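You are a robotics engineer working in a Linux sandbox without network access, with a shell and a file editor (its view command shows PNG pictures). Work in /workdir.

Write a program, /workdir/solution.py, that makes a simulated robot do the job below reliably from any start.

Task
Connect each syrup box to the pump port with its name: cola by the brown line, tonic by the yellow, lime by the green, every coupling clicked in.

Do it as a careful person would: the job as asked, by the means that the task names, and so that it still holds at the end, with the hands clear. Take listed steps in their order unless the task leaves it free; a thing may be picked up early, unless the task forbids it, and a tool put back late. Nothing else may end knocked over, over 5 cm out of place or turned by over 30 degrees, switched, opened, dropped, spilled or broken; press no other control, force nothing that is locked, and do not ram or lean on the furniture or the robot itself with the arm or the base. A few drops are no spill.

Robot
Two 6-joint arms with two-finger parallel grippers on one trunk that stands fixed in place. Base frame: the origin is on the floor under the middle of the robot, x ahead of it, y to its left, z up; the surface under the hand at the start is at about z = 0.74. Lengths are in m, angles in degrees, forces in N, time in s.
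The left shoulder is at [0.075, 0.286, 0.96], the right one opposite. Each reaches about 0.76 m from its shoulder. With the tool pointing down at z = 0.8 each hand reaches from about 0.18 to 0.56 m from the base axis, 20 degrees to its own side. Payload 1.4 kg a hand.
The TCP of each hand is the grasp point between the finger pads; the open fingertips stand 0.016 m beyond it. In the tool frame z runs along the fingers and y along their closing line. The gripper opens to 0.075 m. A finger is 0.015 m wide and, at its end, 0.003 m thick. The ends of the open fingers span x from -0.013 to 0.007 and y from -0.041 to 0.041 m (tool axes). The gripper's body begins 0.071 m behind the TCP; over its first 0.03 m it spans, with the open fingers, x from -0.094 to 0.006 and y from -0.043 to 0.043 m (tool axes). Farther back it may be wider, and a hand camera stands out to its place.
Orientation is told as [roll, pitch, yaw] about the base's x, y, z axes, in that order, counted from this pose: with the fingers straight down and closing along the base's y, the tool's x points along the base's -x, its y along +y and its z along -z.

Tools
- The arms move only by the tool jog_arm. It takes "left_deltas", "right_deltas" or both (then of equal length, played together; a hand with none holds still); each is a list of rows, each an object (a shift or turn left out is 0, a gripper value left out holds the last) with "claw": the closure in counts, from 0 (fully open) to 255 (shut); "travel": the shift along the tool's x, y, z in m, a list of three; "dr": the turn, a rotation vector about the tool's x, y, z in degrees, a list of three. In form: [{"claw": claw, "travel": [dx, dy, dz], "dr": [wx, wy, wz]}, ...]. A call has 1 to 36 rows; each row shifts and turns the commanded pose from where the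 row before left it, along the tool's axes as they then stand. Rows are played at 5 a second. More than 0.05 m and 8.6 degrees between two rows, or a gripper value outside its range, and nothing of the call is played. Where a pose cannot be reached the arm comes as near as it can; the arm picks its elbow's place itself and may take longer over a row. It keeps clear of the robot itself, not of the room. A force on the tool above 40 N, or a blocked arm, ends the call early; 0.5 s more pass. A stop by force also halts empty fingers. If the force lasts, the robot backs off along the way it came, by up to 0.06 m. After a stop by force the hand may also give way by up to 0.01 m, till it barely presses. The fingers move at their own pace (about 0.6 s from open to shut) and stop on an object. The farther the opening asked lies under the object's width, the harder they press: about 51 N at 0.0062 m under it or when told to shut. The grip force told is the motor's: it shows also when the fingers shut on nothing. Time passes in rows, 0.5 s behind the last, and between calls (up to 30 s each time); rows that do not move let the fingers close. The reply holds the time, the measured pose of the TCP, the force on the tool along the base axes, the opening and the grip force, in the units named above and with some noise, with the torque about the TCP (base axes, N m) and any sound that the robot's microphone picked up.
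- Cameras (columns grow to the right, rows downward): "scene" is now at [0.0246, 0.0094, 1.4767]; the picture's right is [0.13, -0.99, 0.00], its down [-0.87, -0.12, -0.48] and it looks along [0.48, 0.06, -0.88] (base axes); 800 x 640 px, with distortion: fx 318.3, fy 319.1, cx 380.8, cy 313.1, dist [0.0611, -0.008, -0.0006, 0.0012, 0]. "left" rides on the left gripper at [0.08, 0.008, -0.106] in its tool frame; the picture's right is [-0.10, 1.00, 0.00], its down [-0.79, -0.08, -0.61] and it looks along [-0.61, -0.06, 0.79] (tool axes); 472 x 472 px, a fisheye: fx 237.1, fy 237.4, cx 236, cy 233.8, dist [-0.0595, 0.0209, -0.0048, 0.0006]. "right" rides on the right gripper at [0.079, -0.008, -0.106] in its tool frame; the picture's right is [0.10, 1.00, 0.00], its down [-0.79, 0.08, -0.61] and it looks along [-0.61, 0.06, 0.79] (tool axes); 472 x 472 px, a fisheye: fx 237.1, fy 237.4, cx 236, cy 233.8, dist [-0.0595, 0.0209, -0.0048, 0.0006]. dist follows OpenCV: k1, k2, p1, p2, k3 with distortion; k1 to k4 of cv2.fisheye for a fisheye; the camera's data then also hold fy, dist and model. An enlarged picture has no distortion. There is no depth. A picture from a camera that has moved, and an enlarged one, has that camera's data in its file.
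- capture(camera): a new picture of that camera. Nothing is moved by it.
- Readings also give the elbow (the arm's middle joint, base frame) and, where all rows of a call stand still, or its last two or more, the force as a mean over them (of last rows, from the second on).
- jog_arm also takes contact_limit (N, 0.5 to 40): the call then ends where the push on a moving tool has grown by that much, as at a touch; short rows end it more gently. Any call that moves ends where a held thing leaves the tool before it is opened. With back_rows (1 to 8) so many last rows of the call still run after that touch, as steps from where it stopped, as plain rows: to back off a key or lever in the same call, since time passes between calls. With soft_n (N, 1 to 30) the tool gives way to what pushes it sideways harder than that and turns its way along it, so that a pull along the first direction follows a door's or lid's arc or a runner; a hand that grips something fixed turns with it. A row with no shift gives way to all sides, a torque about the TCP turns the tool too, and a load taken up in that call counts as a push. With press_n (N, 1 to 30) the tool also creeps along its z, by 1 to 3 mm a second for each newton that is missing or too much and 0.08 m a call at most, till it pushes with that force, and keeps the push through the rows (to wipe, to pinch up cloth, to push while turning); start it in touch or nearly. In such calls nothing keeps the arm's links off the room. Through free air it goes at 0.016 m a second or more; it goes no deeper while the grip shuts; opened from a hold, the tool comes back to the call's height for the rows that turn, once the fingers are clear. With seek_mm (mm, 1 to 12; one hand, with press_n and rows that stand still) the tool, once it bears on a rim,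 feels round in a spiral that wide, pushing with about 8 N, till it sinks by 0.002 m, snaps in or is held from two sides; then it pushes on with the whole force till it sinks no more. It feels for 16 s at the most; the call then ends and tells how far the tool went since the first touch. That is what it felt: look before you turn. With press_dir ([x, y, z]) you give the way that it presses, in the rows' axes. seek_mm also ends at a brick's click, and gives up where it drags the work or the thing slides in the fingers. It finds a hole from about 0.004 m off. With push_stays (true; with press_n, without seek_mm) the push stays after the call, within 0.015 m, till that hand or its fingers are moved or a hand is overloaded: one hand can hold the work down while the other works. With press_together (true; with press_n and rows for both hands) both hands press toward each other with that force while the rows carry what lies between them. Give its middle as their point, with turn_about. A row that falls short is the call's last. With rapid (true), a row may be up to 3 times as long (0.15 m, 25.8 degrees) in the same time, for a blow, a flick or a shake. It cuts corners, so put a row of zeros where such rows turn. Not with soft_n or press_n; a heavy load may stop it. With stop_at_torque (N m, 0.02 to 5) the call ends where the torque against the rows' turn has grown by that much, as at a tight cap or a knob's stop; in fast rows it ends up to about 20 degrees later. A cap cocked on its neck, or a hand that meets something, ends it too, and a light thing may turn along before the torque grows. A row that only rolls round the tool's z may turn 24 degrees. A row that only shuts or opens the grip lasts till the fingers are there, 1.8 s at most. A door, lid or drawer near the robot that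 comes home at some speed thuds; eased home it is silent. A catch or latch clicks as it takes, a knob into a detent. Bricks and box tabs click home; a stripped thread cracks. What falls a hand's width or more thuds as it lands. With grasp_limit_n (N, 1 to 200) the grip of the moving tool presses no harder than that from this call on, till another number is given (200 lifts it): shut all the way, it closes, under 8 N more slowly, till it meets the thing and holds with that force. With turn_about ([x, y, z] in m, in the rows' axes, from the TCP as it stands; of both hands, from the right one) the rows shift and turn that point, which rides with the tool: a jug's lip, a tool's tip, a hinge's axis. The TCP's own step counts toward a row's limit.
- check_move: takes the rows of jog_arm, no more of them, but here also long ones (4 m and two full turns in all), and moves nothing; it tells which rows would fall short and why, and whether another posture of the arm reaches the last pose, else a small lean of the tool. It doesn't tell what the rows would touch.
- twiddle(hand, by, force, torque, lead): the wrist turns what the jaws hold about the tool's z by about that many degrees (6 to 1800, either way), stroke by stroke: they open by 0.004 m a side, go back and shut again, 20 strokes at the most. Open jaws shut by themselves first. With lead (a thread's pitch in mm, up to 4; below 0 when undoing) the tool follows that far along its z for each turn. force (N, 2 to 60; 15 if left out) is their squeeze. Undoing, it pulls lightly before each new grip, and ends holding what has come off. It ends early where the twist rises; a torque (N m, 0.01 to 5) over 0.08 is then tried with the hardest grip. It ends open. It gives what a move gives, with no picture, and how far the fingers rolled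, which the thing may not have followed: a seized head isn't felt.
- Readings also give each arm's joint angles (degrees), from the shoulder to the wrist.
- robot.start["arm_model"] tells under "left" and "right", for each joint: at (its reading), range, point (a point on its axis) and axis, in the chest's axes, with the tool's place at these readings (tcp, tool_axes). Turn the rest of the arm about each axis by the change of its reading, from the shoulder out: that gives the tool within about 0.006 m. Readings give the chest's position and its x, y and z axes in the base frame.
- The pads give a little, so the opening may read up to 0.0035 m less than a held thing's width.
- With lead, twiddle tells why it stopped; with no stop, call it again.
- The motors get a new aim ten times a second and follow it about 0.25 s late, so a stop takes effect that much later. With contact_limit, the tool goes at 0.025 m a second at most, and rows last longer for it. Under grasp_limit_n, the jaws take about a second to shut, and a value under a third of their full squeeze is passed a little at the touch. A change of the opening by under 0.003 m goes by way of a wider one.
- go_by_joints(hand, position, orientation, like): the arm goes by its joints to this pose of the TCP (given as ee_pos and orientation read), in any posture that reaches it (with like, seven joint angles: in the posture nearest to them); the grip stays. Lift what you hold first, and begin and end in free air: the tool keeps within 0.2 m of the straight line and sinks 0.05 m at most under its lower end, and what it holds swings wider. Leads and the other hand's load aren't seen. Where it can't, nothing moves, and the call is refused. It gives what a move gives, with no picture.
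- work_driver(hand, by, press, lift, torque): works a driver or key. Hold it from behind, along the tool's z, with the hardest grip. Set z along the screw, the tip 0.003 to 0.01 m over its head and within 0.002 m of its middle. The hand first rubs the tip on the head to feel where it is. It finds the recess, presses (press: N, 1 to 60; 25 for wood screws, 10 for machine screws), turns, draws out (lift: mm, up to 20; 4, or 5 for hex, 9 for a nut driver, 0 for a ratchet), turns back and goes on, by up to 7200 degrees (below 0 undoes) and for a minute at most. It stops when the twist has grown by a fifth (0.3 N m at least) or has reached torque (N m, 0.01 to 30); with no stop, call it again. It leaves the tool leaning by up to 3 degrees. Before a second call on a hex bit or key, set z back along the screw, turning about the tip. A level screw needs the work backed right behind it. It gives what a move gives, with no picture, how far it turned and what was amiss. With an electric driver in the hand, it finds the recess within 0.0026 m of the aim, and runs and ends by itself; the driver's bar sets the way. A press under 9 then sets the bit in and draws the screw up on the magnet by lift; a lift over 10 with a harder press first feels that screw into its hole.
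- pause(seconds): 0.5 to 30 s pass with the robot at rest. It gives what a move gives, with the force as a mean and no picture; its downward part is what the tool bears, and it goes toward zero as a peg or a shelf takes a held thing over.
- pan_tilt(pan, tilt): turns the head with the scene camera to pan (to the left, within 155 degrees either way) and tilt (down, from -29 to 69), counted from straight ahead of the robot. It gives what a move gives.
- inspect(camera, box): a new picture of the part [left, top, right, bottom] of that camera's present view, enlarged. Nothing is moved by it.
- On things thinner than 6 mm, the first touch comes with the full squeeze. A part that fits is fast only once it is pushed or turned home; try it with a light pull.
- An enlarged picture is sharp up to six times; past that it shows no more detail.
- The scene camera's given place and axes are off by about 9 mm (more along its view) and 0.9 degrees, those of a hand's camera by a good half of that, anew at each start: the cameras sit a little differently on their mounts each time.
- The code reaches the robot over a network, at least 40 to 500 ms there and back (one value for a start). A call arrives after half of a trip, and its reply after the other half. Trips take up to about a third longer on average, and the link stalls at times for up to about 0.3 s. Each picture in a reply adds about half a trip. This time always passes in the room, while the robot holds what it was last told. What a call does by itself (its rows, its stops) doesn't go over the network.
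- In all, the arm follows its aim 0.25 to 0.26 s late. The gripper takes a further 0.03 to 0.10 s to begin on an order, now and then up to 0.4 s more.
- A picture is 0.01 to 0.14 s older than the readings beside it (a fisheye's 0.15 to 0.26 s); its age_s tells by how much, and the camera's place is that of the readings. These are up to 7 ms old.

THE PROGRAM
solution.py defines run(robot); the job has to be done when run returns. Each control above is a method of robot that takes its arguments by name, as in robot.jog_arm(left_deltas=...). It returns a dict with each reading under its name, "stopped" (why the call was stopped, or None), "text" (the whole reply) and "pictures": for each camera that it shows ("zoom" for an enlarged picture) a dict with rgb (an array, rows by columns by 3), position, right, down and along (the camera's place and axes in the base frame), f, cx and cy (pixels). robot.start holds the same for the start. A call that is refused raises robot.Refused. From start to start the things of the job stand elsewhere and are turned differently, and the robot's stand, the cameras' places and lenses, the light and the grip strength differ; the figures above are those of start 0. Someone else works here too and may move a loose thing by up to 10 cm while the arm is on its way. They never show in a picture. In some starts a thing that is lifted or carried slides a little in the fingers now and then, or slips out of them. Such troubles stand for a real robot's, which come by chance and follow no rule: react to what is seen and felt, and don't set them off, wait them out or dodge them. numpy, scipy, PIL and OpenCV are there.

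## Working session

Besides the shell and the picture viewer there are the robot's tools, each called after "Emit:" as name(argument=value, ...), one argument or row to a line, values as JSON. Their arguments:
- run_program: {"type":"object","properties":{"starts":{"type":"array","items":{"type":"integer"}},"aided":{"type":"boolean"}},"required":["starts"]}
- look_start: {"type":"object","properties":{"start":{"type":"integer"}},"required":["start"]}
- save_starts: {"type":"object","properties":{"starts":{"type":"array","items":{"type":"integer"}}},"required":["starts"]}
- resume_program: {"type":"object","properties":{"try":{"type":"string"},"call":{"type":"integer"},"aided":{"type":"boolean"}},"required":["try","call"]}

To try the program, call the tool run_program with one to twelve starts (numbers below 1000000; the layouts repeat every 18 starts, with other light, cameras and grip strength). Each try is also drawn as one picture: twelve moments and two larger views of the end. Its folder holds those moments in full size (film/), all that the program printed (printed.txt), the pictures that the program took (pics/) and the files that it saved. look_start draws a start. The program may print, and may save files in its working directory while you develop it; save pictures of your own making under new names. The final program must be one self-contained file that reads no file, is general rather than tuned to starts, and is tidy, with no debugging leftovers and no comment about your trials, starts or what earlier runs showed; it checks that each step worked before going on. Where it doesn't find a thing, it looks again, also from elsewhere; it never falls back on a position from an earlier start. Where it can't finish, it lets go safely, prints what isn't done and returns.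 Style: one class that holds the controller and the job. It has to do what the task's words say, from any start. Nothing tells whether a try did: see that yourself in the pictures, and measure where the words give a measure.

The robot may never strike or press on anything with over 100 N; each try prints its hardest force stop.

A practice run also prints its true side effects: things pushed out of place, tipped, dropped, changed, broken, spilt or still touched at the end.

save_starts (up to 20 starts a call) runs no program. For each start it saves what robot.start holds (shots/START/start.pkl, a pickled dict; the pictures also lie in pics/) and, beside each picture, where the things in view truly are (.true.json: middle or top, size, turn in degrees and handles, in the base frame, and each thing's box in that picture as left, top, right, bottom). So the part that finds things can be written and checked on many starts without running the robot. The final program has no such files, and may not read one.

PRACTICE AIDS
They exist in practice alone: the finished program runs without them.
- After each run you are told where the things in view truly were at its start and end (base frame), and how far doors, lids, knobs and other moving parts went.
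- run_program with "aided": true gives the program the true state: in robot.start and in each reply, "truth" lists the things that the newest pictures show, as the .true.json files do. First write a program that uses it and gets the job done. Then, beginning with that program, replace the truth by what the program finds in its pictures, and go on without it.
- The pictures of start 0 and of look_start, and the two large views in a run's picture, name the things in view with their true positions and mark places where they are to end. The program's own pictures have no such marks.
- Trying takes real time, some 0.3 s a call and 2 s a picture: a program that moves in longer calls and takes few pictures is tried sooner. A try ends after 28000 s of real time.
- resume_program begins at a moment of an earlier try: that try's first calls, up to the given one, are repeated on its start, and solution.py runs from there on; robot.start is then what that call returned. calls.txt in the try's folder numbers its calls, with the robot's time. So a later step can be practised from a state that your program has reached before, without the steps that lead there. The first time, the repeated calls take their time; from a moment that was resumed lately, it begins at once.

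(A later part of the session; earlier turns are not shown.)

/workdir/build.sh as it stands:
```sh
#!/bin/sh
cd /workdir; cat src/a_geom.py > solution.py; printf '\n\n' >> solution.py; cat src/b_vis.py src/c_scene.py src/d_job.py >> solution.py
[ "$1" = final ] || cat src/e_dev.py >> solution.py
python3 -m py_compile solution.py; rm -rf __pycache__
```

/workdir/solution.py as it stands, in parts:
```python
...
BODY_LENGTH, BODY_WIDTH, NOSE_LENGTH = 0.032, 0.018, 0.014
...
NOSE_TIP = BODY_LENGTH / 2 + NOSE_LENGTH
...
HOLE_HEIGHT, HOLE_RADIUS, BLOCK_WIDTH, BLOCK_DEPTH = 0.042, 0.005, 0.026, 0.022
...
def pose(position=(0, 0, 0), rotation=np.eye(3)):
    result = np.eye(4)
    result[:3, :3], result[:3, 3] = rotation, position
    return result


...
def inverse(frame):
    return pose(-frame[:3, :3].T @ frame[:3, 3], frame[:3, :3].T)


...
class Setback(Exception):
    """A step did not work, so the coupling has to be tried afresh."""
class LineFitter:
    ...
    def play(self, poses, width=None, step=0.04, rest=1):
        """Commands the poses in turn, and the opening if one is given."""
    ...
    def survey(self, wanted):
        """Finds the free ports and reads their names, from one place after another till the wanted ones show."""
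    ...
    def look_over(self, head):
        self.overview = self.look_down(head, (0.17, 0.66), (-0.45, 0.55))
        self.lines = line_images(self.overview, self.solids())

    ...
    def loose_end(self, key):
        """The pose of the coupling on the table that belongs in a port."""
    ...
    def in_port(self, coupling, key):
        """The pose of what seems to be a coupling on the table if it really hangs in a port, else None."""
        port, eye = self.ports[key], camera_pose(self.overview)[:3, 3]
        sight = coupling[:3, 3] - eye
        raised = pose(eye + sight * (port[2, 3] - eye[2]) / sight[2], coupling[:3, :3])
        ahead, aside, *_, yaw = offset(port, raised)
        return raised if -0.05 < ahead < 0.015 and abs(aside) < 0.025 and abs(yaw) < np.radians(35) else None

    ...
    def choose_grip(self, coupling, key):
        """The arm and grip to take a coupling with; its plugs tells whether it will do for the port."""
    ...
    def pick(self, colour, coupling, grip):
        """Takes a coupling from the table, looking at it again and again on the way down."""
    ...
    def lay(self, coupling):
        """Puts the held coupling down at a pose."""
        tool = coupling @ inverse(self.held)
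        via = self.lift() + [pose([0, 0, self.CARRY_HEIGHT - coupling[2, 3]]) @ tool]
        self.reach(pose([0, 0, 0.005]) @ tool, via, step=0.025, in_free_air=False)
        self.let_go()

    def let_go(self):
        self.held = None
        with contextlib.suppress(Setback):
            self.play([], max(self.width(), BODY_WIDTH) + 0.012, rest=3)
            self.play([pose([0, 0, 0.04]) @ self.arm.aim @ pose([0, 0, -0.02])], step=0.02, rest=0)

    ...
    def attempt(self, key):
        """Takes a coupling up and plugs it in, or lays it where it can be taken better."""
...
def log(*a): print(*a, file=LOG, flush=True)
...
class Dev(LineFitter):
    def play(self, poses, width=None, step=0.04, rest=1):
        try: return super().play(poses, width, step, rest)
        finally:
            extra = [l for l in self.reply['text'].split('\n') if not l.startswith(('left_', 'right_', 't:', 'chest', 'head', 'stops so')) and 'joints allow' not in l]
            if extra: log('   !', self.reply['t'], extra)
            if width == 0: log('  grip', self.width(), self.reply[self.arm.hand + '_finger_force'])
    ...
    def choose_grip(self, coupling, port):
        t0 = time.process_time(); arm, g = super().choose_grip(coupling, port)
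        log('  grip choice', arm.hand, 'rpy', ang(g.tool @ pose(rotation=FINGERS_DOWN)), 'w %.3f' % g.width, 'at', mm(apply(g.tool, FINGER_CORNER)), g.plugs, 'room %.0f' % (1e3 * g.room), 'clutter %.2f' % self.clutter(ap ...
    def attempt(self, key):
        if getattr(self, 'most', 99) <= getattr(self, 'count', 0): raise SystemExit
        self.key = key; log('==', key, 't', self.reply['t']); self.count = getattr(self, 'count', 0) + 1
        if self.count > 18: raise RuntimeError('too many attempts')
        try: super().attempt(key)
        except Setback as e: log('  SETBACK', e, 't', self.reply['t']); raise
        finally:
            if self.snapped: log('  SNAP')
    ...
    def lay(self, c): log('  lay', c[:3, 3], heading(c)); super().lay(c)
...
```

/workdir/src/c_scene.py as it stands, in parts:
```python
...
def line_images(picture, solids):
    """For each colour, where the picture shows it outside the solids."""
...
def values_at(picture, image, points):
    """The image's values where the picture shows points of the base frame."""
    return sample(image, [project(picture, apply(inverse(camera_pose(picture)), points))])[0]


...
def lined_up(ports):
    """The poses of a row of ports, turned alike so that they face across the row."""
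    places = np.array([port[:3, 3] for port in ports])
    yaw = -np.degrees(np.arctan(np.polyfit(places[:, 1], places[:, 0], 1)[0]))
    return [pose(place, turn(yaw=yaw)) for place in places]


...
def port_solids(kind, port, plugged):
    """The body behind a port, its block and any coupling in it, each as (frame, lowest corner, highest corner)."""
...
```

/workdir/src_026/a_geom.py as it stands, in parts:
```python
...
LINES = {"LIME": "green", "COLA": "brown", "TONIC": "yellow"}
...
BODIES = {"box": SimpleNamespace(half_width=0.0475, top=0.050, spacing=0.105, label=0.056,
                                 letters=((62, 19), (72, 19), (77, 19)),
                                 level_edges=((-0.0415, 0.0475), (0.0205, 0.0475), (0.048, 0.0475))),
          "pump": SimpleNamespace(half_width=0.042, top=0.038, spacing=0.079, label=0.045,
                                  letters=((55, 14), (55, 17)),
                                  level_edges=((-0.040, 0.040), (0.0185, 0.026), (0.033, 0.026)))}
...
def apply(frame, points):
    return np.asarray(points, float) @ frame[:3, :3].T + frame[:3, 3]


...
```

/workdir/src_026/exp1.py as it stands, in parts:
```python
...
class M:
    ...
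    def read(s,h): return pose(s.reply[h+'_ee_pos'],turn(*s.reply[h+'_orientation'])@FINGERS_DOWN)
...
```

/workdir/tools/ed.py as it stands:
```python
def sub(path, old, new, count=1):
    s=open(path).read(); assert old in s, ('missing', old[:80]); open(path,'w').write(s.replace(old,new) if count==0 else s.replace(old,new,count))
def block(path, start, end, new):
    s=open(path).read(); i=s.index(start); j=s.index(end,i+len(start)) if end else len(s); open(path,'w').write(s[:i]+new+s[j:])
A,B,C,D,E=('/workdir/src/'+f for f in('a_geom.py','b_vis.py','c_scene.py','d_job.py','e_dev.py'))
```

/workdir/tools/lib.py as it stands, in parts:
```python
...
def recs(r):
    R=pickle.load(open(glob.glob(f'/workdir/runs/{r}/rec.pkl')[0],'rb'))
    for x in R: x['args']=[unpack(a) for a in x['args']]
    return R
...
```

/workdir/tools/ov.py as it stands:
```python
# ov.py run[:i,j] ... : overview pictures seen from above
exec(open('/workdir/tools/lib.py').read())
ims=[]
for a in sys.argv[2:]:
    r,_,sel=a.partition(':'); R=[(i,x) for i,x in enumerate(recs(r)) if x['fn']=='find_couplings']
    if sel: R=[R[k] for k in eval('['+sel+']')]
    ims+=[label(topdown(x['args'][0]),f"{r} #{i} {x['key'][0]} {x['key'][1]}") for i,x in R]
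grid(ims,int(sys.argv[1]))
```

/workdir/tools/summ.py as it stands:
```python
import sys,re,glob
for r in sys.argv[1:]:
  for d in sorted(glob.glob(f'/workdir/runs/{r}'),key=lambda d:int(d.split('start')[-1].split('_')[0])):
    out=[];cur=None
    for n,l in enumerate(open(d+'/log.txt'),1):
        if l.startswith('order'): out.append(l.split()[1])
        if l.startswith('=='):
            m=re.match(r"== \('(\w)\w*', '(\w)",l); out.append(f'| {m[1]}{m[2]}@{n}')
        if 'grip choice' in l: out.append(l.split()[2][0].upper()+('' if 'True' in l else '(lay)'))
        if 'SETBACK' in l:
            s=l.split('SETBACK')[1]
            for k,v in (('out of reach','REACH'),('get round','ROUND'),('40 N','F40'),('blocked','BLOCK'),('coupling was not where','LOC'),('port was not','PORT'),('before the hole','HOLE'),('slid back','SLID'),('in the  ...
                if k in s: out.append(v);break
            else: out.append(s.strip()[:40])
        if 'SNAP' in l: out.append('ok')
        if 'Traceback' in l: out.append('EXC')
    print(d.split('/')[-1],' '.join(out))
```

Emit:
run_program(
  starts=[232,216],
)

```text
start 232: the program ran to its end; ended at 550 s after 358 calls; force stops 0; side effects: none; picture: runs/027_start232/film.png
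truly, at the start (base frame, m): green line middle [0.482, 0.14, 0.744]; green coupling middle [0.482, 0.406, 0.749], turned 178.0 degrees; green coupling middle [0.482, -0.126, 0.749], turned 177.0 degrees; brown line middle [0.444, 0.162, 0.744]; brown coupling middle [0.445, 0.428, 0.749], turned 177.0 degrees; brown coupling middle [0.444, -0.104, 0.749], turned 177.0 degrees; yellow line middle [0.363, 0.161, 0.744]; yellow coupling middle [0.345, 0.426, 0.749], turned -179.0 degrees; yellow coupling middle [0.381, -0.104, 0.749], turned -179.0 degrees; small green bottle middle [0.315, -0.465, 0.802], turned -14.0 degrees; small purple bottle middle [0.4, -0.465, 0.802], turned 5.0 degrees; small blue bottle middle [0.315, -0.575, 0.802], turned -7.0 degrees; small orange bottle middle [0.4, -0.575, 0.802], turned 9.0 degrees; lime syrup box middle [0.621, 0.2, 0.786], turned -90.0 degrees; tonic syrup box middle [0.621, 0.305, 0.786], turned -90.0 degrees; bitters stand middle [0.615, -0.505, 0.76], turned 0.0 degrees
truly, at the end (base frame, m): green line middle [0.408, 0.135, 0.762]; green coupling middle [0.526, 0.201, 0.782], turned -108.0 degrees; green coupling middle [0.527, -0.004, 0.782], turned -140.0 degrees; brown line middle [0.416, 0.232, 0.759]; brown coupling middle [0.527, 0.41, 0.782], turned -83.0 degrees; brown coupling middle [0.526, 0.076, 0.782], turned 121.0 degrees; yellow line middle [0.426, 0.109, 0.762]; yellow coupling middle [0.527, 0.304, 0.782], turned -58.0 degrees; yellow coupling middle [0.526, -0.083, 0.782], turned -96.0 degrees; small green bottle middle [0.315, -0.465, 0.802], turned -14.0 degrees; small purple bottle middle [0.4, -0.465, 0.802], turned 5.0 degrees; small blue bottle middle [0.315, -0.575, 0.802],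 turned -7.0 degrees; teal takeaway box left front ear middle [0.357, 0.573, 0.741], turned to 0.0 degrees (shut 90.0, open 0.0); small orange bottle middle [0.4, -0.575, 0.802], turned 9.0 degrees; teal takeaway box inner wall middle [0.456, 0.529, 0.741], turned to 0.0 degrees (shut 90.0, open 0.0); teal takeaway box wall top middle [0.456, 0.552, 0.741], turned to 0.0 degrees (shut 90.0, open 0.0)
truly, parts that move: teal takeaway box left front ear turns from 90 (shut) to 0 (open) degrees: 0 at the start, 0 to 0 on the way, 0 at the end; teal takeaway box inner wall turns from 90 (shut) to 0 (open) degrees: 0 at the start, 0 to 0 on the way, 0 at the end; teal takeaway box wall top turns from 90 (shut) to 0 (open) degrees: 0 at the start, 0 to 0 on the way, 0 at the end; teal takeaway box front wall turns from 90 (shut) to 0 (open) degrees: -0 at the start, -0 to -0 on the way, -0 at the end; teal takeaway box right front ear turns from 90 (shut) to 0 (open) degrees: 0 at the start, 0 to 0 on the way, 0 at the end; teal takeaway box left side turns from 90 (shut) to 0 (open) degrees: -0 at the start, -0 to -0 on the way, -0 at the end
COLA pump: injected
LIME box: injected
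TONIC pump: injected
COLA box: injected
All three lines are connected and every coupling has clicked in.
attempts 10 plugged 6 t 548.5

start 216: the program ran to its end; ended at 602 s after 342 calls; force stops 0; side effects: none; picture: runs/027_start216/film.png
truly, at the start (base frame, m): green line middle [0.434, -0.007, 0.744]; green coupling middle [0.421, 0.259, 0.749], turned 180.0 degrees; green coupling middle [0.446, -0.272, 0.749], turned 180.0 degrees; brown line middle [0.39, 0.006, 0.744]; brown coupling middle [0.381, 0.272, 0.749], turned 179.0 degrees; brown coupling middle [0.399, -0.26, 0.749], turned 179.0 degrees; yellow line middle [0.307, 0.01, 0.744]; yellow coupling middle [0.301, 0.276, 0.749], turned 178.0 degrees; yellow coupling middle [0.313, -0.256, 0.749], turned 179.0 degrees; syrup pump unit middle [0.556, -0.141, 0.794], turned -89.0 degrees; lime syrup box middle [0.571, 0.05, 0.786], turned -90.0 degrees; tonic syrup box middle [0.571, 0.155, 0.786], turned -90.0 degrees; teal takeaway box inner wall middle [0.405, 0.379, 0.741], turned to 0.0 degrees (shut 90.0, open 0.0); cola syrup box middle [0.571, 0.26, 0.786], turned -90.0 degrees; teal takeaway box left front ear middle [0.307, 0.423, 0.741], turned to 0.0 degrees (shut 90.0, open 0.0); teal takeaway box wall top middle [0.405, 0.401, 0.741], turned to 0.0 degrees (shut 90.0, open 0.0)
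truly, at the end (base frame, m): green line middle [0.356, -0.013, 0.762]; green coupling middle [0.476, 0.051, 0.782], turned 94.0 degrees; green coupling middle [0.477, -0.143, 0.782], turned -140.0 degrees; brown line middle [0.364, 0.084, 0.759]; brown coupling middle [0.477, 0.26, 0.782], turned 67.0 degrees; brown coupling middle [0.477, -0.063, 0.782], turned 115.0 degrees; yellow line middle [0.372, -0.034, 0.763]; yellow coupling middle [0.477, 0.154, 0.782], turned -64.0 degrees; yellow coupling middle [0.476, -0.222, 0.782], turned 77.0 degrees; teal takeaway box left front ear middle [0.307, 0.423, 0.741], turned to 0.0 degrees (shut 90.0, open 0.0); teal takeaway box left side middle [0.307, 0.528, 0.741], turned to 0.0 degrees (shut 90.0, open 0.0); small green bottle middle [0.265, -0.615, 0.802], turned -14.0 degrees; teal takeaway box front wall middle [0.405, 0.424, 0.741], turned to -0.0 degrees (shut 90.0, open 0.0); teal takeaway box wall top middle [0.405, 0.401, 0.741], turned to 0.0 degrees (shut 90.0, open 0.0); small purple bottle middle [0.35, -0.615, 0.802], turned 5.0 degrees; teal takeaway box middle [0.405, 0.528, 0.741], turned 0.0 degrees
truly, parts that move: teal takeaway box inner wall turns from 90 (shut) to 0 (open) degrees: 0 at the start, 0 to 0 on the way, 0 at the end; teal takeaway box left front ear turns from 90 (shut) to 0 (open) degrees: 0 at the start, 0 to 0 on the way, 0 at the end; teal takeaway box wall top turns from 90 (shut) to 0 (open) degrees: 0 at the start, 0 to 0 on the way, 0 at the end; teal takeaway box left side turns from 90 (shut) to 0 (open) degrees: 0 at the start, 0 to 0 on the way, 0 at the end; teal takeaway box front wall turns from 90 (shut) to 0 (open) degrees: -0 at the start, -0 to -0 on the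 way, -0 at the end; teal takeaway box left back ear turns from 90 (shut) to 0 (open) degrees: 0 at the start, 0 to 0 on the way, 0 at the end; teal takeaway box right front ear turns from 90 (shut) to 0 (open) degrees: 0 at the start, 0 to 0 on the way, 0 at the end
COLA pump: injected
LIME box: injected
TONIC pump: injected
COLA box: injected
All three lines are connected and every coupling has clicked in.
attempts 10 plugged 6 t 600.5
```

```bash
cd /workdir; python3 tools/summ.py '027_*'; for s in 232 216; do grep -A16 "SETBACK injected" runs/027_start$s/log.txt | grep -v "reach err\|find_ports" | cut -c1-150; echo; done | head -100; python3 tools/ov.py 4 027_start232:1,4,7,9 027_start216:1,4,7,9
```

```text
027_start216 | pC@3 R injected t 60.9 | pC@36 R ok | pL@63 R ok | bL@100 L injected t 245.1 | bL@133 L ok | bT@160 L ok | pT@197 R injected t 427.2 | pT@233 R ok | bC@260 L injected t 538.7 | bC@292 L ok
027_start232 | pC@3 L injected t 53.5 | pC@36 L ok | pL@63 L ok | bL@100 L injected t 216.8 | bL@132 L ok | bT@165 L ok | pT@202 R injected t 377.2 | pT@235 R ok | bC@266 L injected t 488.2 | bC@303 L ok
  SETBACK injected t 53.5
== ('pump', 'COLA') t 57.9
  #25 find_couplings [(0.86, [0.507, 0.533], 48), (0.6, [0.534, 0.121], -5), (0.29, [0.475, 0.5], -138)] 0.8s
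  grip choice left rpy [  0. -30.   0.] w 0.034 at [-9.  0. -4.] True room 10 clutter 0.00 margin 66 2.2s
  #26 find_lying_coupling (0.04, array([  0.6, -27.7,   0. ,   2.5, -10.7,   0. ]), array([0.46, 0.92], dtype=float32)) 3.5s
  #27 find_lying_coupling (0.008, array([-4.3, -4. ,  4. , -0.7,  0.3,  0.5]), array([0.53, 0.89])) 0.8s
--
  SETBACK injected t 216.8
== ('box', 'LIME') t 221.6
  #66 find_couplings [(0.86, [0.561, 0.239], 0), (0.23, [0.375, -0.499], -54), (0.21, [0.324, -0.442], 144)] 0.2s
  grip choice left rpy [  0. -30.   0.] w 0.034 at [-9.   0.   1.5] True room 14 clutter 0.18 margin 68 1.4s
  #67 find_lying_coupling (0.04, array([ -6.2, -23.3,   1.4,   1.3,  -3.3,  -0.3]), array([0.55, 0.89], dtype=float32)) 2.3s
  #68 find_lying_coupling (0.008, array([-2.6, -6.8,  0.3,  0.1, -0.4, -0.1]), array([0.56, 0.87])) 0.7s
--
  SETBACK injected t 377.2
== ('pump', 'TONIC') t 381.7
  #108 find_couplings [(0.96, [0.534, -0.044], -5), (0.46, [0.385, 0.175], -72), (0.28, [0.381, 0.221], -120)] 0.4s
  grip choice right rpy [  0. -30.   0.] w 0.034 at [-9.  0. -4.] True room 11 clutter 0.07 margin 49 2.0s
  #109 find_lying_coupling (0.04, array([-2.2, -3.5,  4.5,  1.7, -1.5, -2.2]), array([0.56, 0.65], dtype=float32)) 2.7s
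  #110 find_lying_coupling (0.008, array([-4.2, -4.9,  0.2, -0.4,  0.5, -0.8]), array([0.57, 0.63])) 0.8s
  #111 find_lying_coupling (0.022, array([-5.6, -5. ,  0.1, -0.1, -6.3, -0.6]), array([0.57, 0.93])) 1.4s
--
  SETBACK injected t 488.2
== ('box', 'COLA') t 490.7
  #140 find_couplings [(0.37, [0.561, 0.467], 12), (0.29, [0.393, 0.233], -66), (0.26, [0.483, -0.424], 89)] 0.7s
  #141 find_couplings [(0.35, [0.567, 0.469], 96), (0.32, [0.4, 0.233], -59), (0.3, [0.382, 0.272], 114)] 0.6s
  #142 find_couplings [(0.32, [0.508, 0.1], 0), (0.29, [0.558, 0.466], 12), (0.28, [0.385, 0.232], -66)] 0.8s
  #143 find_couplings [(0.39, [0.555, 0.464], 6), (0.29, [0.387, 0.232], -66), (0.26, [0.48, -0.427], 96)] 0.7s
  grip choice left rpy [  0. -30.   0.] w 0.034 at [-9.  0. -4.] True room 14 clutter 0.00 margin 64 2.4s
  #144 find_lying_coupling (0.04, array([ -9.9, -22.7,  -2. ,   2.5,  -4. ,  -0.7]), array([0.45, 0.93], dtype=float32)) 3.2s

  SETBACK injected t 60.9
== ('pump', 'COLA') t 65.8
  #25 find_couplings [(0.98, [0.45, 0.332], 48), (0.75, [0.495, -0.071], 0), (0.22, [0.418, 0.299], -138)] 0.3s
  grip choice right rpy [  0. -30.   0.] w 0.034 at [-9.  0. -4.] True room 10 clutter 0.00 margin 67 2.2s
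  #26 find_lying_coupling (0.04, array([-18.3,  15.7,  -1.9,   3. ,  -4. ,  -0.2]), array([0.53, 0.92], dtype=float32)) 3.1s
  #27 find_lying_coupling (0.008, array([-1.7, -1.4, -0. ,  0.3,  0.1,  0.2]), array([0.58, 0.94])) 0.8s
--
  SETBACK injected t 245.1
== ('box', 'LIME') t 250.1
  #67 find_couplings [(0.92, [0.516, 0.05], 0), (0.2, [0.337, 0.001], -30), (0.2, [0.474, 0.055], 162)] 0.2s
  grip choice left rpy [  0. -30.   0.] w 0.034 at [-9.  0. -4.] True room 11 clutter 0.00 margin 57 2.0s
  #68 find_lying_coupling (0.04, array([-22.6,  -2.4,  -0.9,  -2. ,  -1.1,  -0.8]), array([0.64, 0.95], dtype=float32)) 2.7s
  #69 find_lying_coupling (0.008, array([-0.3, -0.7,  0.4, -0.6,  0.1, -0.3]), array([0.64, 0.96])) 0.8s
--
  SETBACK injected t 427.2
== ('pump', 'TONIC') t 432.0
  #110 find_couplings [(0.77, [0.507, -0.235], -5), (0.51, [0.638, 0.487], 6), (0.49, [0.645, 0.398], 6)] 0.5s
  grip choice right rpy [  0. -30.   0.] w 0.034 at [-9.  0. -4.] True room 9 clutter 0.00 margin 61 2.0s
  #111 find_lying_coupling (0.04, array([-18.8,   9.2,  -1.5,   2. ,  -3.2,  -0.1]), array([0.65, 0.92], dtype=float32)) 2.5s
  #112 find_lying_coupling (0.008, array([-0.4,  2.4, -0.2,  0.8, -0.4,  0.4]), array([0.66, 0.9 ])) 0.8s
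--
  SETBACK injected t 538.7
== ('box', 'COLA') t 543.6
  #137 find_couplings [(0.8, [0.514, 0.268], 6), (0.17, [0.331, 0.146], -131), (0.14, [0.369, 0.194], -144)] 0.2s
  grip choice left rpy [  0. -30.   0.] w 0.034 at [-9.  0. -4.] True room 12 clutter 0.00 margin 61 2.4s
  #138 find_lying_coupling (0.04, array([-21.4,   2.7,  -7.2,  -1.3,  -0.3,   3.8]), array([0.43, 0.67], dtype=float32)) 3.1s
  #139 find_lying_coupling (0.008, array([-1.8,  0.1,  1.8, -1.3, -7.1,  0.2]), array([0.43, 0.88])) 0.8s
```

View /workdir/v/a.png

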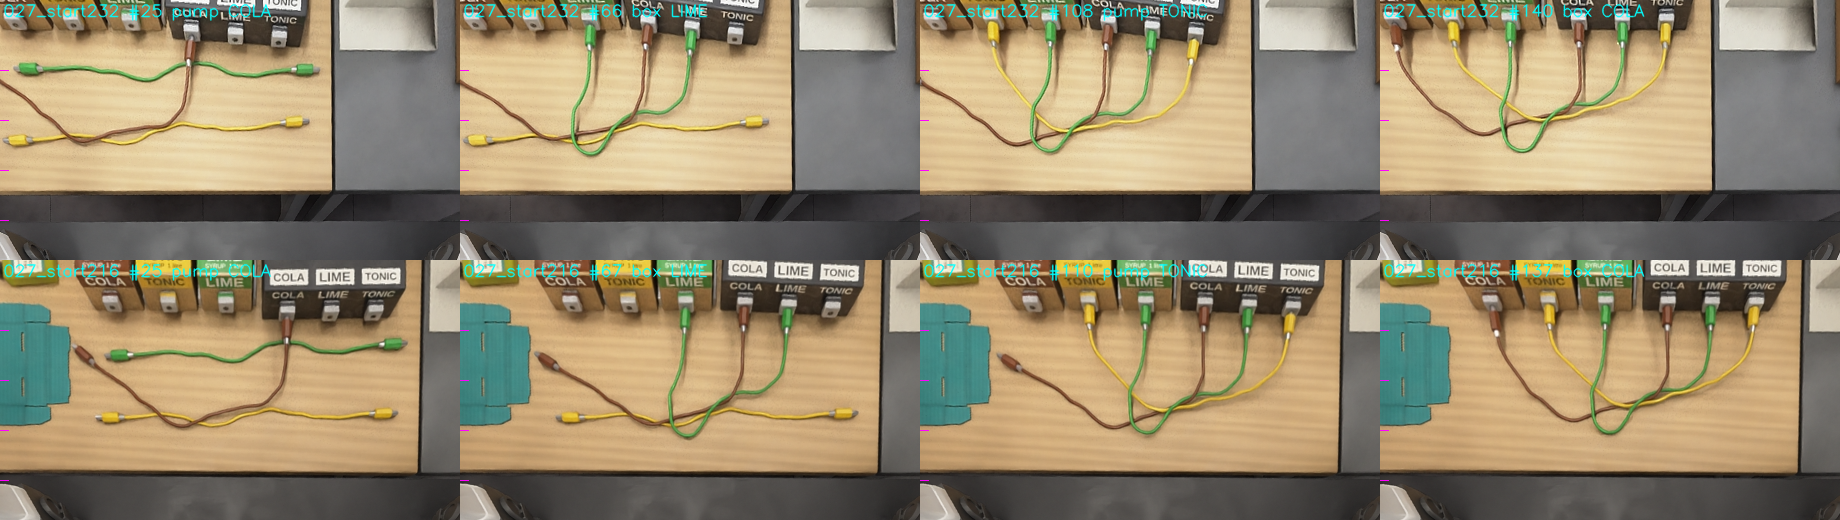

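```bash
cd /workdir && cat > /tmp/t.py <<'E'
exec(open('/workdir/tools/lib.py').read())
for r in ('027_start232','027_start216'):
    ports={}; seen=set()
    for i,x in enumerate(recs(r)):
        if x['fn']=='find_ports': ports.update({(k,n):p for f,k,n,p in x['out'] if f>.7})
        if x['fn']=='find_couplings':
            for kind in BODIES:
                ks=[k for k in ports if k[0]==kind]; ports.update(zip(ks,lined_up([ports[k] for k in ks])))
            key=x['key']; pic=x['args'][0]; im=line_images(pic,[s for k,p in ports.items() for s in port_solids(k[0],p,False)])[LINES[key[1]]]
            v=[values_at(pic,im,apply(ports[key],list(itertools.product(np.linspace(-.034,-.014,6),(y-.005,y,y+.005),[0])))).mean() for y in (-.012,-.006,0,.006,.012)]
            print(r,i,key,key in seen,np.round(v,2)); seen.add(key)
E
python3 /tmp/t.py
```

```text
027_start232 4 ('pump', 'COLA') False [0.12 0.1  0.08 0.04 0.02]
027_start232 25 ('pump', 'COLA') True [0.72 0.94 1.   0.97 0.57]
027_start232 32 ('pump', 'LIME') False [0. 0. 0. 0. 0.]
027_start232 46 ('box', 'LIME') False [0. 0. 0. 0. 0.]
027_start232 66 ('box', 'LIME') True [0.18 0.63 0.99 0.99 0.64]
027_start232 73 ('box', 'TONIC') False [0. 0. 0. 0. 0.]
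027_start232 87 ('pump', 'TONIC') False [0. 0. 0. 0. 0.]
027_start232 108 ('pump', 'TONIC') True [0.26 0.64 1.   1.   0.67]
027_start232 117 ('box', 'COLA') False [0.29 0.13 0.04 0.05 0.07]
027_start232 140 ('box', 'COLA') True [0.95 1.   1.   0.81 0.46]
027_start232 141 ('box', 'COLA') True [0.68 0.73 0.65 0.48 0.24]
027_start232 142 ('box', 'COLA') True [0.94 1.   1.   0.8  0.51]
027_start232 143 ('box', 'COLA') True [0.86 0.98 1.   0.81 0.48]
027_start216 4 ('pump', 'COLA') False [0. 0. 0. 0. 0.]
027_start216 25 ('pump', 'COLA') True [0.34 0.68 0.98 0.86 0.42]
027_start216 32 ('pump', 'LIME') False [0. 0. 0. 0. 0.]
027_start216 46 ('box', 'LIME') False [0. 0. 0. 0. 0.]
027_start216 67 ('box', 'LIME') True [0.22 0.65 1.   0.98 0.55]
027_start216 74 ('box', 'TONIC') False [0. 0. 0. 0. 0.]
027_start216 88 ('pump', 'TONIC') False [0. 0. 0. 0. 0.]
027_start216 110 ('pump', 'TONIC') True [0.18 0.6  0.97 1.   0.77]
027_start216 117 ('box', 'COLA') False [0.02 0.   0.   0.   0.  ]
027_start216 137 ('box', 'COLA') True [0.8  1.   0.84 0.43 0.04]
```

```bash
cd /workdir && cat > /tmp/e.py <<'E'
exec(open('/workdir/tools/ed.py').read())
block(D,'    def in_port(','    # ------------------------------------------------------------ taking up','''    def hangs_in(self, key):
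        """Whether a coupling of the port's own colour is in it."""
        self.look_over(self.HEAD_POSES[0])
        body = np.array(list(itertools.product(np.linspace(-0.034, -0.014, 6), (-0.005, 0, 0.005), [0])))
        places = [apply(self.ports[key], body + [0, aside, 0]) for aside in (-0.012, 0, 0.012)]
        return any(values_at(self.overview, self.lines[LINES[key[1]]], points).mean() > 0.6 for points in places)

''')
block(D,'    def attempt(','        if grip.plugs:\n            self.plug','''    def attempt(self, key):
        """Takes a coupling and plugs it in, or lays it where it can be taken better."""
        half_in = pose([NOSE_LENGTH / 2 - NOSE_TIP, 0, 0])
        hanging = key not in self.survey([key]) and self.hangs_in(key)
        coupling = self.ports[key] @ half_in if hanging else self.loose_end(key)
        self.arm, grip = self.choose_grip(coupling, key)
        self.pick(LINES[key[1]], coupling, grip)
        if hanging:
            self.port = pose((self.lying @ inverse(half_in))[:3, 3], self.ports[key][:3, :3])
            self.lying = self.port @ pose([-0.1, 0, BODY_WIDTH / 2 - HOLE_HEIGHT])
            if self.make_fast(key):
                return
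''')
block(E,"    def make_fast(","    def lay(self, c)",'''    def fault(self, key, where):
        if (key, where) in self.faults:
            self.faults.remove((key, where)); log('  INJECT', where); self.play([], 0.035, rest=3); self.play([], 0, rest=5)
    faults = []
    def make_fast(self, key):
        if (key, 'in') in self.faults:
            self.faults.remove((key, 'in')); log('  INJECT'); self.let_go(); raise Setback('injected')
        return super().make_fast(key)
    def find_port(self, key): super().find_port(key); self.fault(key, 'high')
    def line_up(self, key): super().line_up(key); self.fault(key, 'near')
''')
E
python3 /tmp/e.py && ./build.sh && timeout 500 python3 tools/fake.py 2>&1 | tail -3; cat >> solution.py <<'E'
_init = Dev.__init__
def _i(self, robot):
    _init(self, robot)
    ks = [('pump', 'COLA'), ('pump', 'LIME'), ('box', 'LIME'), ('box', 'TONIC'), ('pump', 'TONIC'), ('box', 'COLA')]
    n = int(robot.start['pictures']['scene']['rgb'].sum()) % 2
    self.faults = [(k, ('high', 'near')[(i + n) % 2]) for i, k in enumerate(ks)] + [(ks[5], 'in')]
Dev.__init__ = _i
E
sed -i 's/self.count > 18/self.count > 30/' solution.py
```

```text
All three lines are connected and every coupling has clicked in.
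attempts 6 plugged 6 t 137.0
rows 788 36.7s
```

Emit:
run_program(
  starts=[218,227,225],
)

```text
start 218: the program ran to its end; ended at 726 s after 422 calls; force stops 0; side effects: none; picture: runs/028_start218/film.png
truly, at the start (base frame, m): green line middle [0.429, -0.016, 0.744]; green coupling middle [0.437, 0.25, 0.749], turned 176.0 degrees; green coupling middle [0.422, -0.281, 0.749], turned 175.0 degrees; brown line middle [0.383, -0.014, 0.744]; brown coupling middle [0.386, 0.252, 0.749], turned 177.0 degrees; brown coupling middle [0.38, -0.28, 0.749], turned 176.0 degrees; yellow line middle [0.308, -0.064, 0.744]; yellow coupling middle [0.306, 0.202, 0.749], turned 177.0 degrees; yellow coupling middle [0.31, -0.33, 0.749], turned 178.0 degrees; syrup pump unit middle [0.556, -0.21, 0.794], turned -88.0 degrees; lime syrup box middle [0.571, 0.0, 0.786], turned -90.0 degrees; tonic syrup box middle [0.571, 0.105, 0.786], turned -90.0 degrees; teal takeaway box inner wall middle [0.405, 0.329, 0.741], turned to 0.0 degrees (shut 90.0, open 0.0); cola syrup box middle [0.571, 0.21, 0.786], turned -90.0 degrees; teal takeaway box left front ear middle [0.307, 0.373, 0.741], turned to 0.0 degrees (shut 90.0, open 0.0); teal takeaway box wall top middle [0.405, 0.351, 0.741], turned to 0.0 degrees (shut 90.0, open 0.0)
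truly, at the end (base frame, m): green line middle [0.358, -0.072, 0.761]; green coupling middle [0.476, 0.001, 0.782], turned -113.0 degrees; green coupling middle [0.477, -0.21, 0.782], turned -147.0 degrees; brown line middle [0.37, 0.026, 0.759]; brown coupling middle [0.477, 0.21, 0.782], turned -80.0 degrees; brown coupling middle [0.476, -0.13, 0.782], turned -126.0 degrees; yellow line middle [0.377, -0.092, 0.762]; yellow coupling middle [0.477, 0.104, 0.782], turned -62.0 degrees; yellow coupling middle [0.476, -0.289, 0.782], turned -103.0 degrees; teal takeaway box left side middle [0.307, 0.478, 0.741], turned to 0.0 degrees (shut 90.0, open 0.0); teal takeaway box left front ear middle [0.307, 0.373, 0.741], turned to -0.0 degrees (shut 90.0, open 0.0); teal takeaway box left back ear middle [0.307, 0.581, 0.741], turned to 0.0 degrees (shut 90.0, open 0.0); teal takeaway box middle [0.405, 0.478, 0.741], turned 0.0 degrees; teal takeaway box front wall middle [0.405, 0.374, 0.741], turned to -0.0 degrees (shut 90.0, open 0.0); teal takeaway box wall top middle [0.405, 0.351, 0.741], turned to -0.0 degrees (shut 90.0, open 0.0); teal takeaway box back wall middle [0.405, 0.582, 0.741], turned to -0.0 degrees (shut 90.0, open 0.0)
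truly, parts that move: teal takeaway box inner wall turns from 90 (shut) to 0 (open) degrees: 0 at the start, 0 to 0 on the way, -0 at the end; teal takeaway box left front ear turns from 90 (shut) to 0 (open) degrees: 0 at the start, 0 to 0 on the way, -0 at the end; teal takeaway box wall top turns from 90 (shut) to 0 (open) degrees: 0 at the start, 0 to 0 on the way, -0 at the end; teal takeaway box left side turns from 90 (shut) to 0 (open) degrees: 0 at the start, 0 to 0 on the way, 0 at the end; teal takeaway box left back ear turns from 90 (shut) to 0 (open) degrees: 0 at the start, 0 to 0 on the way, 0 at the end; teal takeaway box front wall turns from 90 (shut) to 0 (open) degrees: -0 at the start, -0 to -0 on the way, -0 at the end; teal takeaway box back wall turns from 90 (shut) to 0 (open) degrees: -0 at the start, -0 to -0 on the way, -0 at the end; teal takeaway box right front ear turns from 90 (shut) to 0 (open) degrees: -0 at the start, -0 to -0 on the way, -0 at the end
COLA pump: the fingers did not hold the coupling squarely
LIME pump: the fingers did not hold the coupling squarely
LIME box: the fingers did not hold the coupling squarely
TONIC box: the fingers did not hold the coupling squarely
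TONIC pump: the fingers did not hold the coupling squarely
COLA box: the fingers did not hold the coupling squarely
COLA box: injected
All three lines are connected and every coupling has clicked in.
attempts 14 plugged 6 t 725.0

start 227: the program ran to its end; ended at 1168 s after 658 calls; force stops 1, the hardest at 40 N; side effects: none; picture: runs/028_start227/film.png
truly, at the start (base frame, m): green line middle [0.497, 0.038, 0.744]; green coupling middle [0.513, 0.304, 0.749], turned 174.0 degrees; green coupling middle [0.482, -0.227, 0.749], turned 174.0 degrees; brown line middle [0.445, 0.013, 0.744]; brown coupling middle [0.447, 0.28, 0.749], turned 177.0 degrees; brown coupling middle [0.444, -0.252, 0.749], turned 176.0 degrees; yellow line middle [0.357, 0.026, 0.744]; yellow coupling middle [0.381, 0.291, 0.749], turned 172.0 degrees; yellow coupling middle [0.332, -0.239, 0.749], turned 172.0 degrees; small green bottle middle [0.315, -0.615, 0.802], turned -14.0 degrees; small purple bottle middle [0.4, -0.615, 0.802], turned 5.0 degrees; small blue bottle middle [0.315, -0.725, 0.802], turned -7.0 degrees; small orange bottle middle [0.4, -0.725, 0.802], turned 9.0 degrees; lime syrup box middle [0.621, 0.05, 0.786], turned -90.0 degrees; tonic syrup box middle [0.621, 0.155, 0.786], turned -90.0 degrees; teal takeaway box inner wall middle [0.455, 0.379, 0.741], turned to 0.0 degrees (shut 90.0, open 0.0)
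truly, at the end (base frame, m): green line middle [0.397, -0.057, 0.761]; green coupling middle [0.527, 0.05, 0.782], turned -90.0 degrees; green coupling middle [0.525, -0.186, 0.782], turned -139.0 degrees; brown line middle [0.42, 0.074, 0.768]; brown coupling middle [0.527, 0.259, 0.782], turned -103.0 degrees; brown coupling middle [0.526, -0.106, 0.782], turned -126.0 degrees; yellow line middle [0.413, -0.088, 0.768]; yellow coupling middle [0.469, 0.154, 0.752], turned -60.0 degrees; yellow coupling middle [0.523, -0.266, 0.782], turned 79.0 degrees; teal takeaway box left front ear middle [0.357, 0.423, 0.741], turned to 0.0 degrees (shut 90.0, open 0.0); teal takeaway box left side middle [0.357, 0.528, 0.741], turned to 0.0 degrees (shut 90.0, open 0.0); small green bottle middle [0.315, -0.615, 0.802], turned -14.0 degrees; small purple bottle middle [0.4, -0.615, 0.802], turned 5.0 degrees; teal takeaway box front wall middle [0.455, 0.424, 0.741], turned to -0.0 degrees (shut 90.0, open 0.0); teal takeaway box wall top middle [0.455, 0.401, 0.741], turned to 0.0 degrees (shut 90.0, open 0.0); teal takeaway box left back ear middle [0.357, 0.631, 0.741], turned to 0.0 degrees (shut 90.0, open 0.0)
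truly, parts that move: teal takeaway box inner wall turns from 90 (shut) to 0 (open) degrees: 0 at the start, 0 to 0 on the way, 0 at the end; teal takeaway box left front ear turns from 90 (shut) to 0 (open) degrees: 0 at the start, 0 to 0 on the way, 0 at the end; teal takeaway box left side turns from 90 (shut) to 0 (open) degrees: 0 at the start, 0 to 0 on the way, 0 at the end; teal takeaway box front wall turns from 90 (shut) to 0 (open) degrees: -0 at the start, -0 to -0 on the way, -0 at the end; teal takeaway box wall top turns from 90 (shut) to 0 (open) degrees: 0 at the start, 0 to 0 on the way, 0 at the end; teal takeaway box left back ear turns from 90 (shut) to 0 (open) degrees: 0 at the start, 0 to 0 on the way, 0 at the end; teal takeaway box right front ear turns from 90 (shut) to 0 (open) degrees: 0 at the start, 0 to 0 on the way, 0 at the end
COLA pump: the fingers did not hold the coupling squarely
LIME pump: the fingers did not hold the coupling squarely
LIME box: the fingers did not hold the coupling squarely
LIME box: the fingers did not get round the coupling
TONIC box: the fingers did not hold the coupling squarely
TONIC box: stopped in row 1 (left hand): the force on the tool passed its limit at 40 N (the readings are from after the stop); the commanded pose is now the measured one
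TONIC box: the fingers did not hold the coupling squarely
TONIC box: the fingers did not hold the coupling squarely
TONIC box: the fingers did not hold the coupling squarely
TONIC box: the fingers did not hold the coupling squarely
TONIC box: the fingers did not hold the coupling squarely
TONIC pump: the fingers did not hold the coupling squarely
COLA box: the fingers did not hold the coupling squarely
COLA box: injected
TONIC box: the fingers did not hold the coupling squarely
TONIC box: the coupling was not where it had been seen
TONIC box: the coupling was not where it had been seen
TONIC box: the coupling was not where it had been seen
TONIC box: the coupling was not where it had been seen
TONIC box: the coupling was not where it had been seen
Not done: the yellow line is not connected to the TONIC box port.
attempts 27 plugged 5 t 1166.6

start 225: the program ran to its end; ended at 769 s after 484 calls; force stops 1, the hardest at 40 N; side effects: none; picture: runs/028_start225/film.png
truly, at the start (base frame, m): green line middle [0.447, 0.146, 0.744]; green coupling middle [0.453, 0.412, 0.749], turned 176.0 degrees; green coupling middle [0.441, -0.12, 0.749], turned 176.0 degrees; brown line middle [0.387, 0.18, 0.744]; brown coupling middle [0.375, 0.446, 0.749], turned 180.0 degrees; brown coupling middle [0.4, -0.086, 0.749], turned 180.0 degrees; yellow line middle [0.339, 0.169, 0.744]; yellow coupling middle [0.336, 0.435, 0.749], turned 177.0 degrees; yellow coupling middle [0.341, -0.097, 0.749], turned 178.0 degrees; teal takeaway box left front ear middle [0.307, 0.573, 0.741], turned to 0.0 degrees (shut 90.0, open 0.0); teal takeaway box inner wall middle [0.405, 0.529, 0.741], turned to 0.0 degrees (shut 90.0, open 0.0); teal takeaway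 box wall top middle [0.405, 0.551, 0.741], turned to 0.0 degrees (shut 90.0, open 0.0); teal takeaway box front wall middle [0.405, 0.574, 0.741], turned to -0.0 degrees (shut 90.0, open 0.0); teal takeaway box left side middle [0.307, 0.678, 0.741], turned to 0.0 degrees (shut 90.0, open 0.0); teal takeaway box middle [0.405, 0.678, 0.741], turned 0.0 degrees; syrup pump unit middle [0.554, -0.003, 0.794], turned -92.0 degrees
truly, at the end (base frame, m): green line middle [0.358, 0.133, 0.763]; green coupling middle [0.477, 0.2, 0.782], turned -176.0 degrees; green coupling middle [0.477, -0.008, 0.782], turned 149.0 degrees; brown line middle [0.367, 0.229, 0.759]; brown coupling middle [0.477, 0.409, 0.781], turned -47.0 degrees; brown coupling middle [0.477, 0.072, 0.782], turned 131.0 degrees; yellow line middle [0.379, 0.107, 0.762]; yellow coupling middle [0.477, 0.304, 0.782], turned -65.0 degrees; yellow coupling middle [0.476, -0.087, 0.782], turned 103.0 degrees; small green bottle middle [0.265, -0.465, 0.802], turned -14.0 degrees; small purple bottle middle [0.35, -0.465, 0.802], turned 5.0 degrees; small blue bottle middle [0.265, -0.575, 0.802], turned -7.0 degrees; small orange bottle middle [0.35, -0.575, 0.802], turned 9.0 degrees; teal takeaway box left front ear middle [0.307, 0.573, 0.741], turned to -0.0 degrees (shut 90.0, open 0.0); teal takeaway box inner wall middle [0.405, 0.529, 0.741], turned to 0.0 degrees (shut 90.0, open 0.0); teal takeaway box wall top middle [0.405, 0.551, 0.741], turned to 0.0 degrees (shut 90.0, open 0.0)
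truly, parts that move: teal takeaway box left front ear turns from 90 (shut) to 0 (open) degrees: 0 at the start, 0 to 0 on the way, -0 at the end; teal takeaway box inner wall turns from 90 (shut) to 0 (open) degrees: 0 at the start, 0 to 0 on the way, 0 at the end; teal takeaway box wall top turns from 90 (shut) to 0 (open) degrees: 0 at the start, 0 to 0 on the way, 0 at the end; teal takeaway box front wall turns from 90 (shut) to 0 (open) degrees: -0 at the start, -0 to -0 on the way, -0 at the end; teal takeaway box left side turns from 90 (shut) to 0 (open) degrees: 0 at the start, 0 to 0 on the way, 0 at the end; teal takeaway box right front ear turns from 90 (shut) to 0 (open) degrees: 0 at the start, 0 to 0 on the way, -0 at the end
COLA pump: the fingers did not hold the coupling squarely
LIME pump: the fingers did not hold the coupling squarely
LIME box: the fingers did not hold the coupling squarely
LIME box: stopped in row 3 (left hand): the force on the tool passed its limit at 40 N (the readings are from after the stop); the commanded pose is now the measured one
TONIC box: the fingers did not hold the coupling squarely
TONIC pump: the fingers did not hold the coupling squarely
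COLA box: the fingers did not hold the coupling squarely
COLA box: injected
All three lines are connected and every coupling has clicked in.
attempts 16 plugged 6 t 767.7
```

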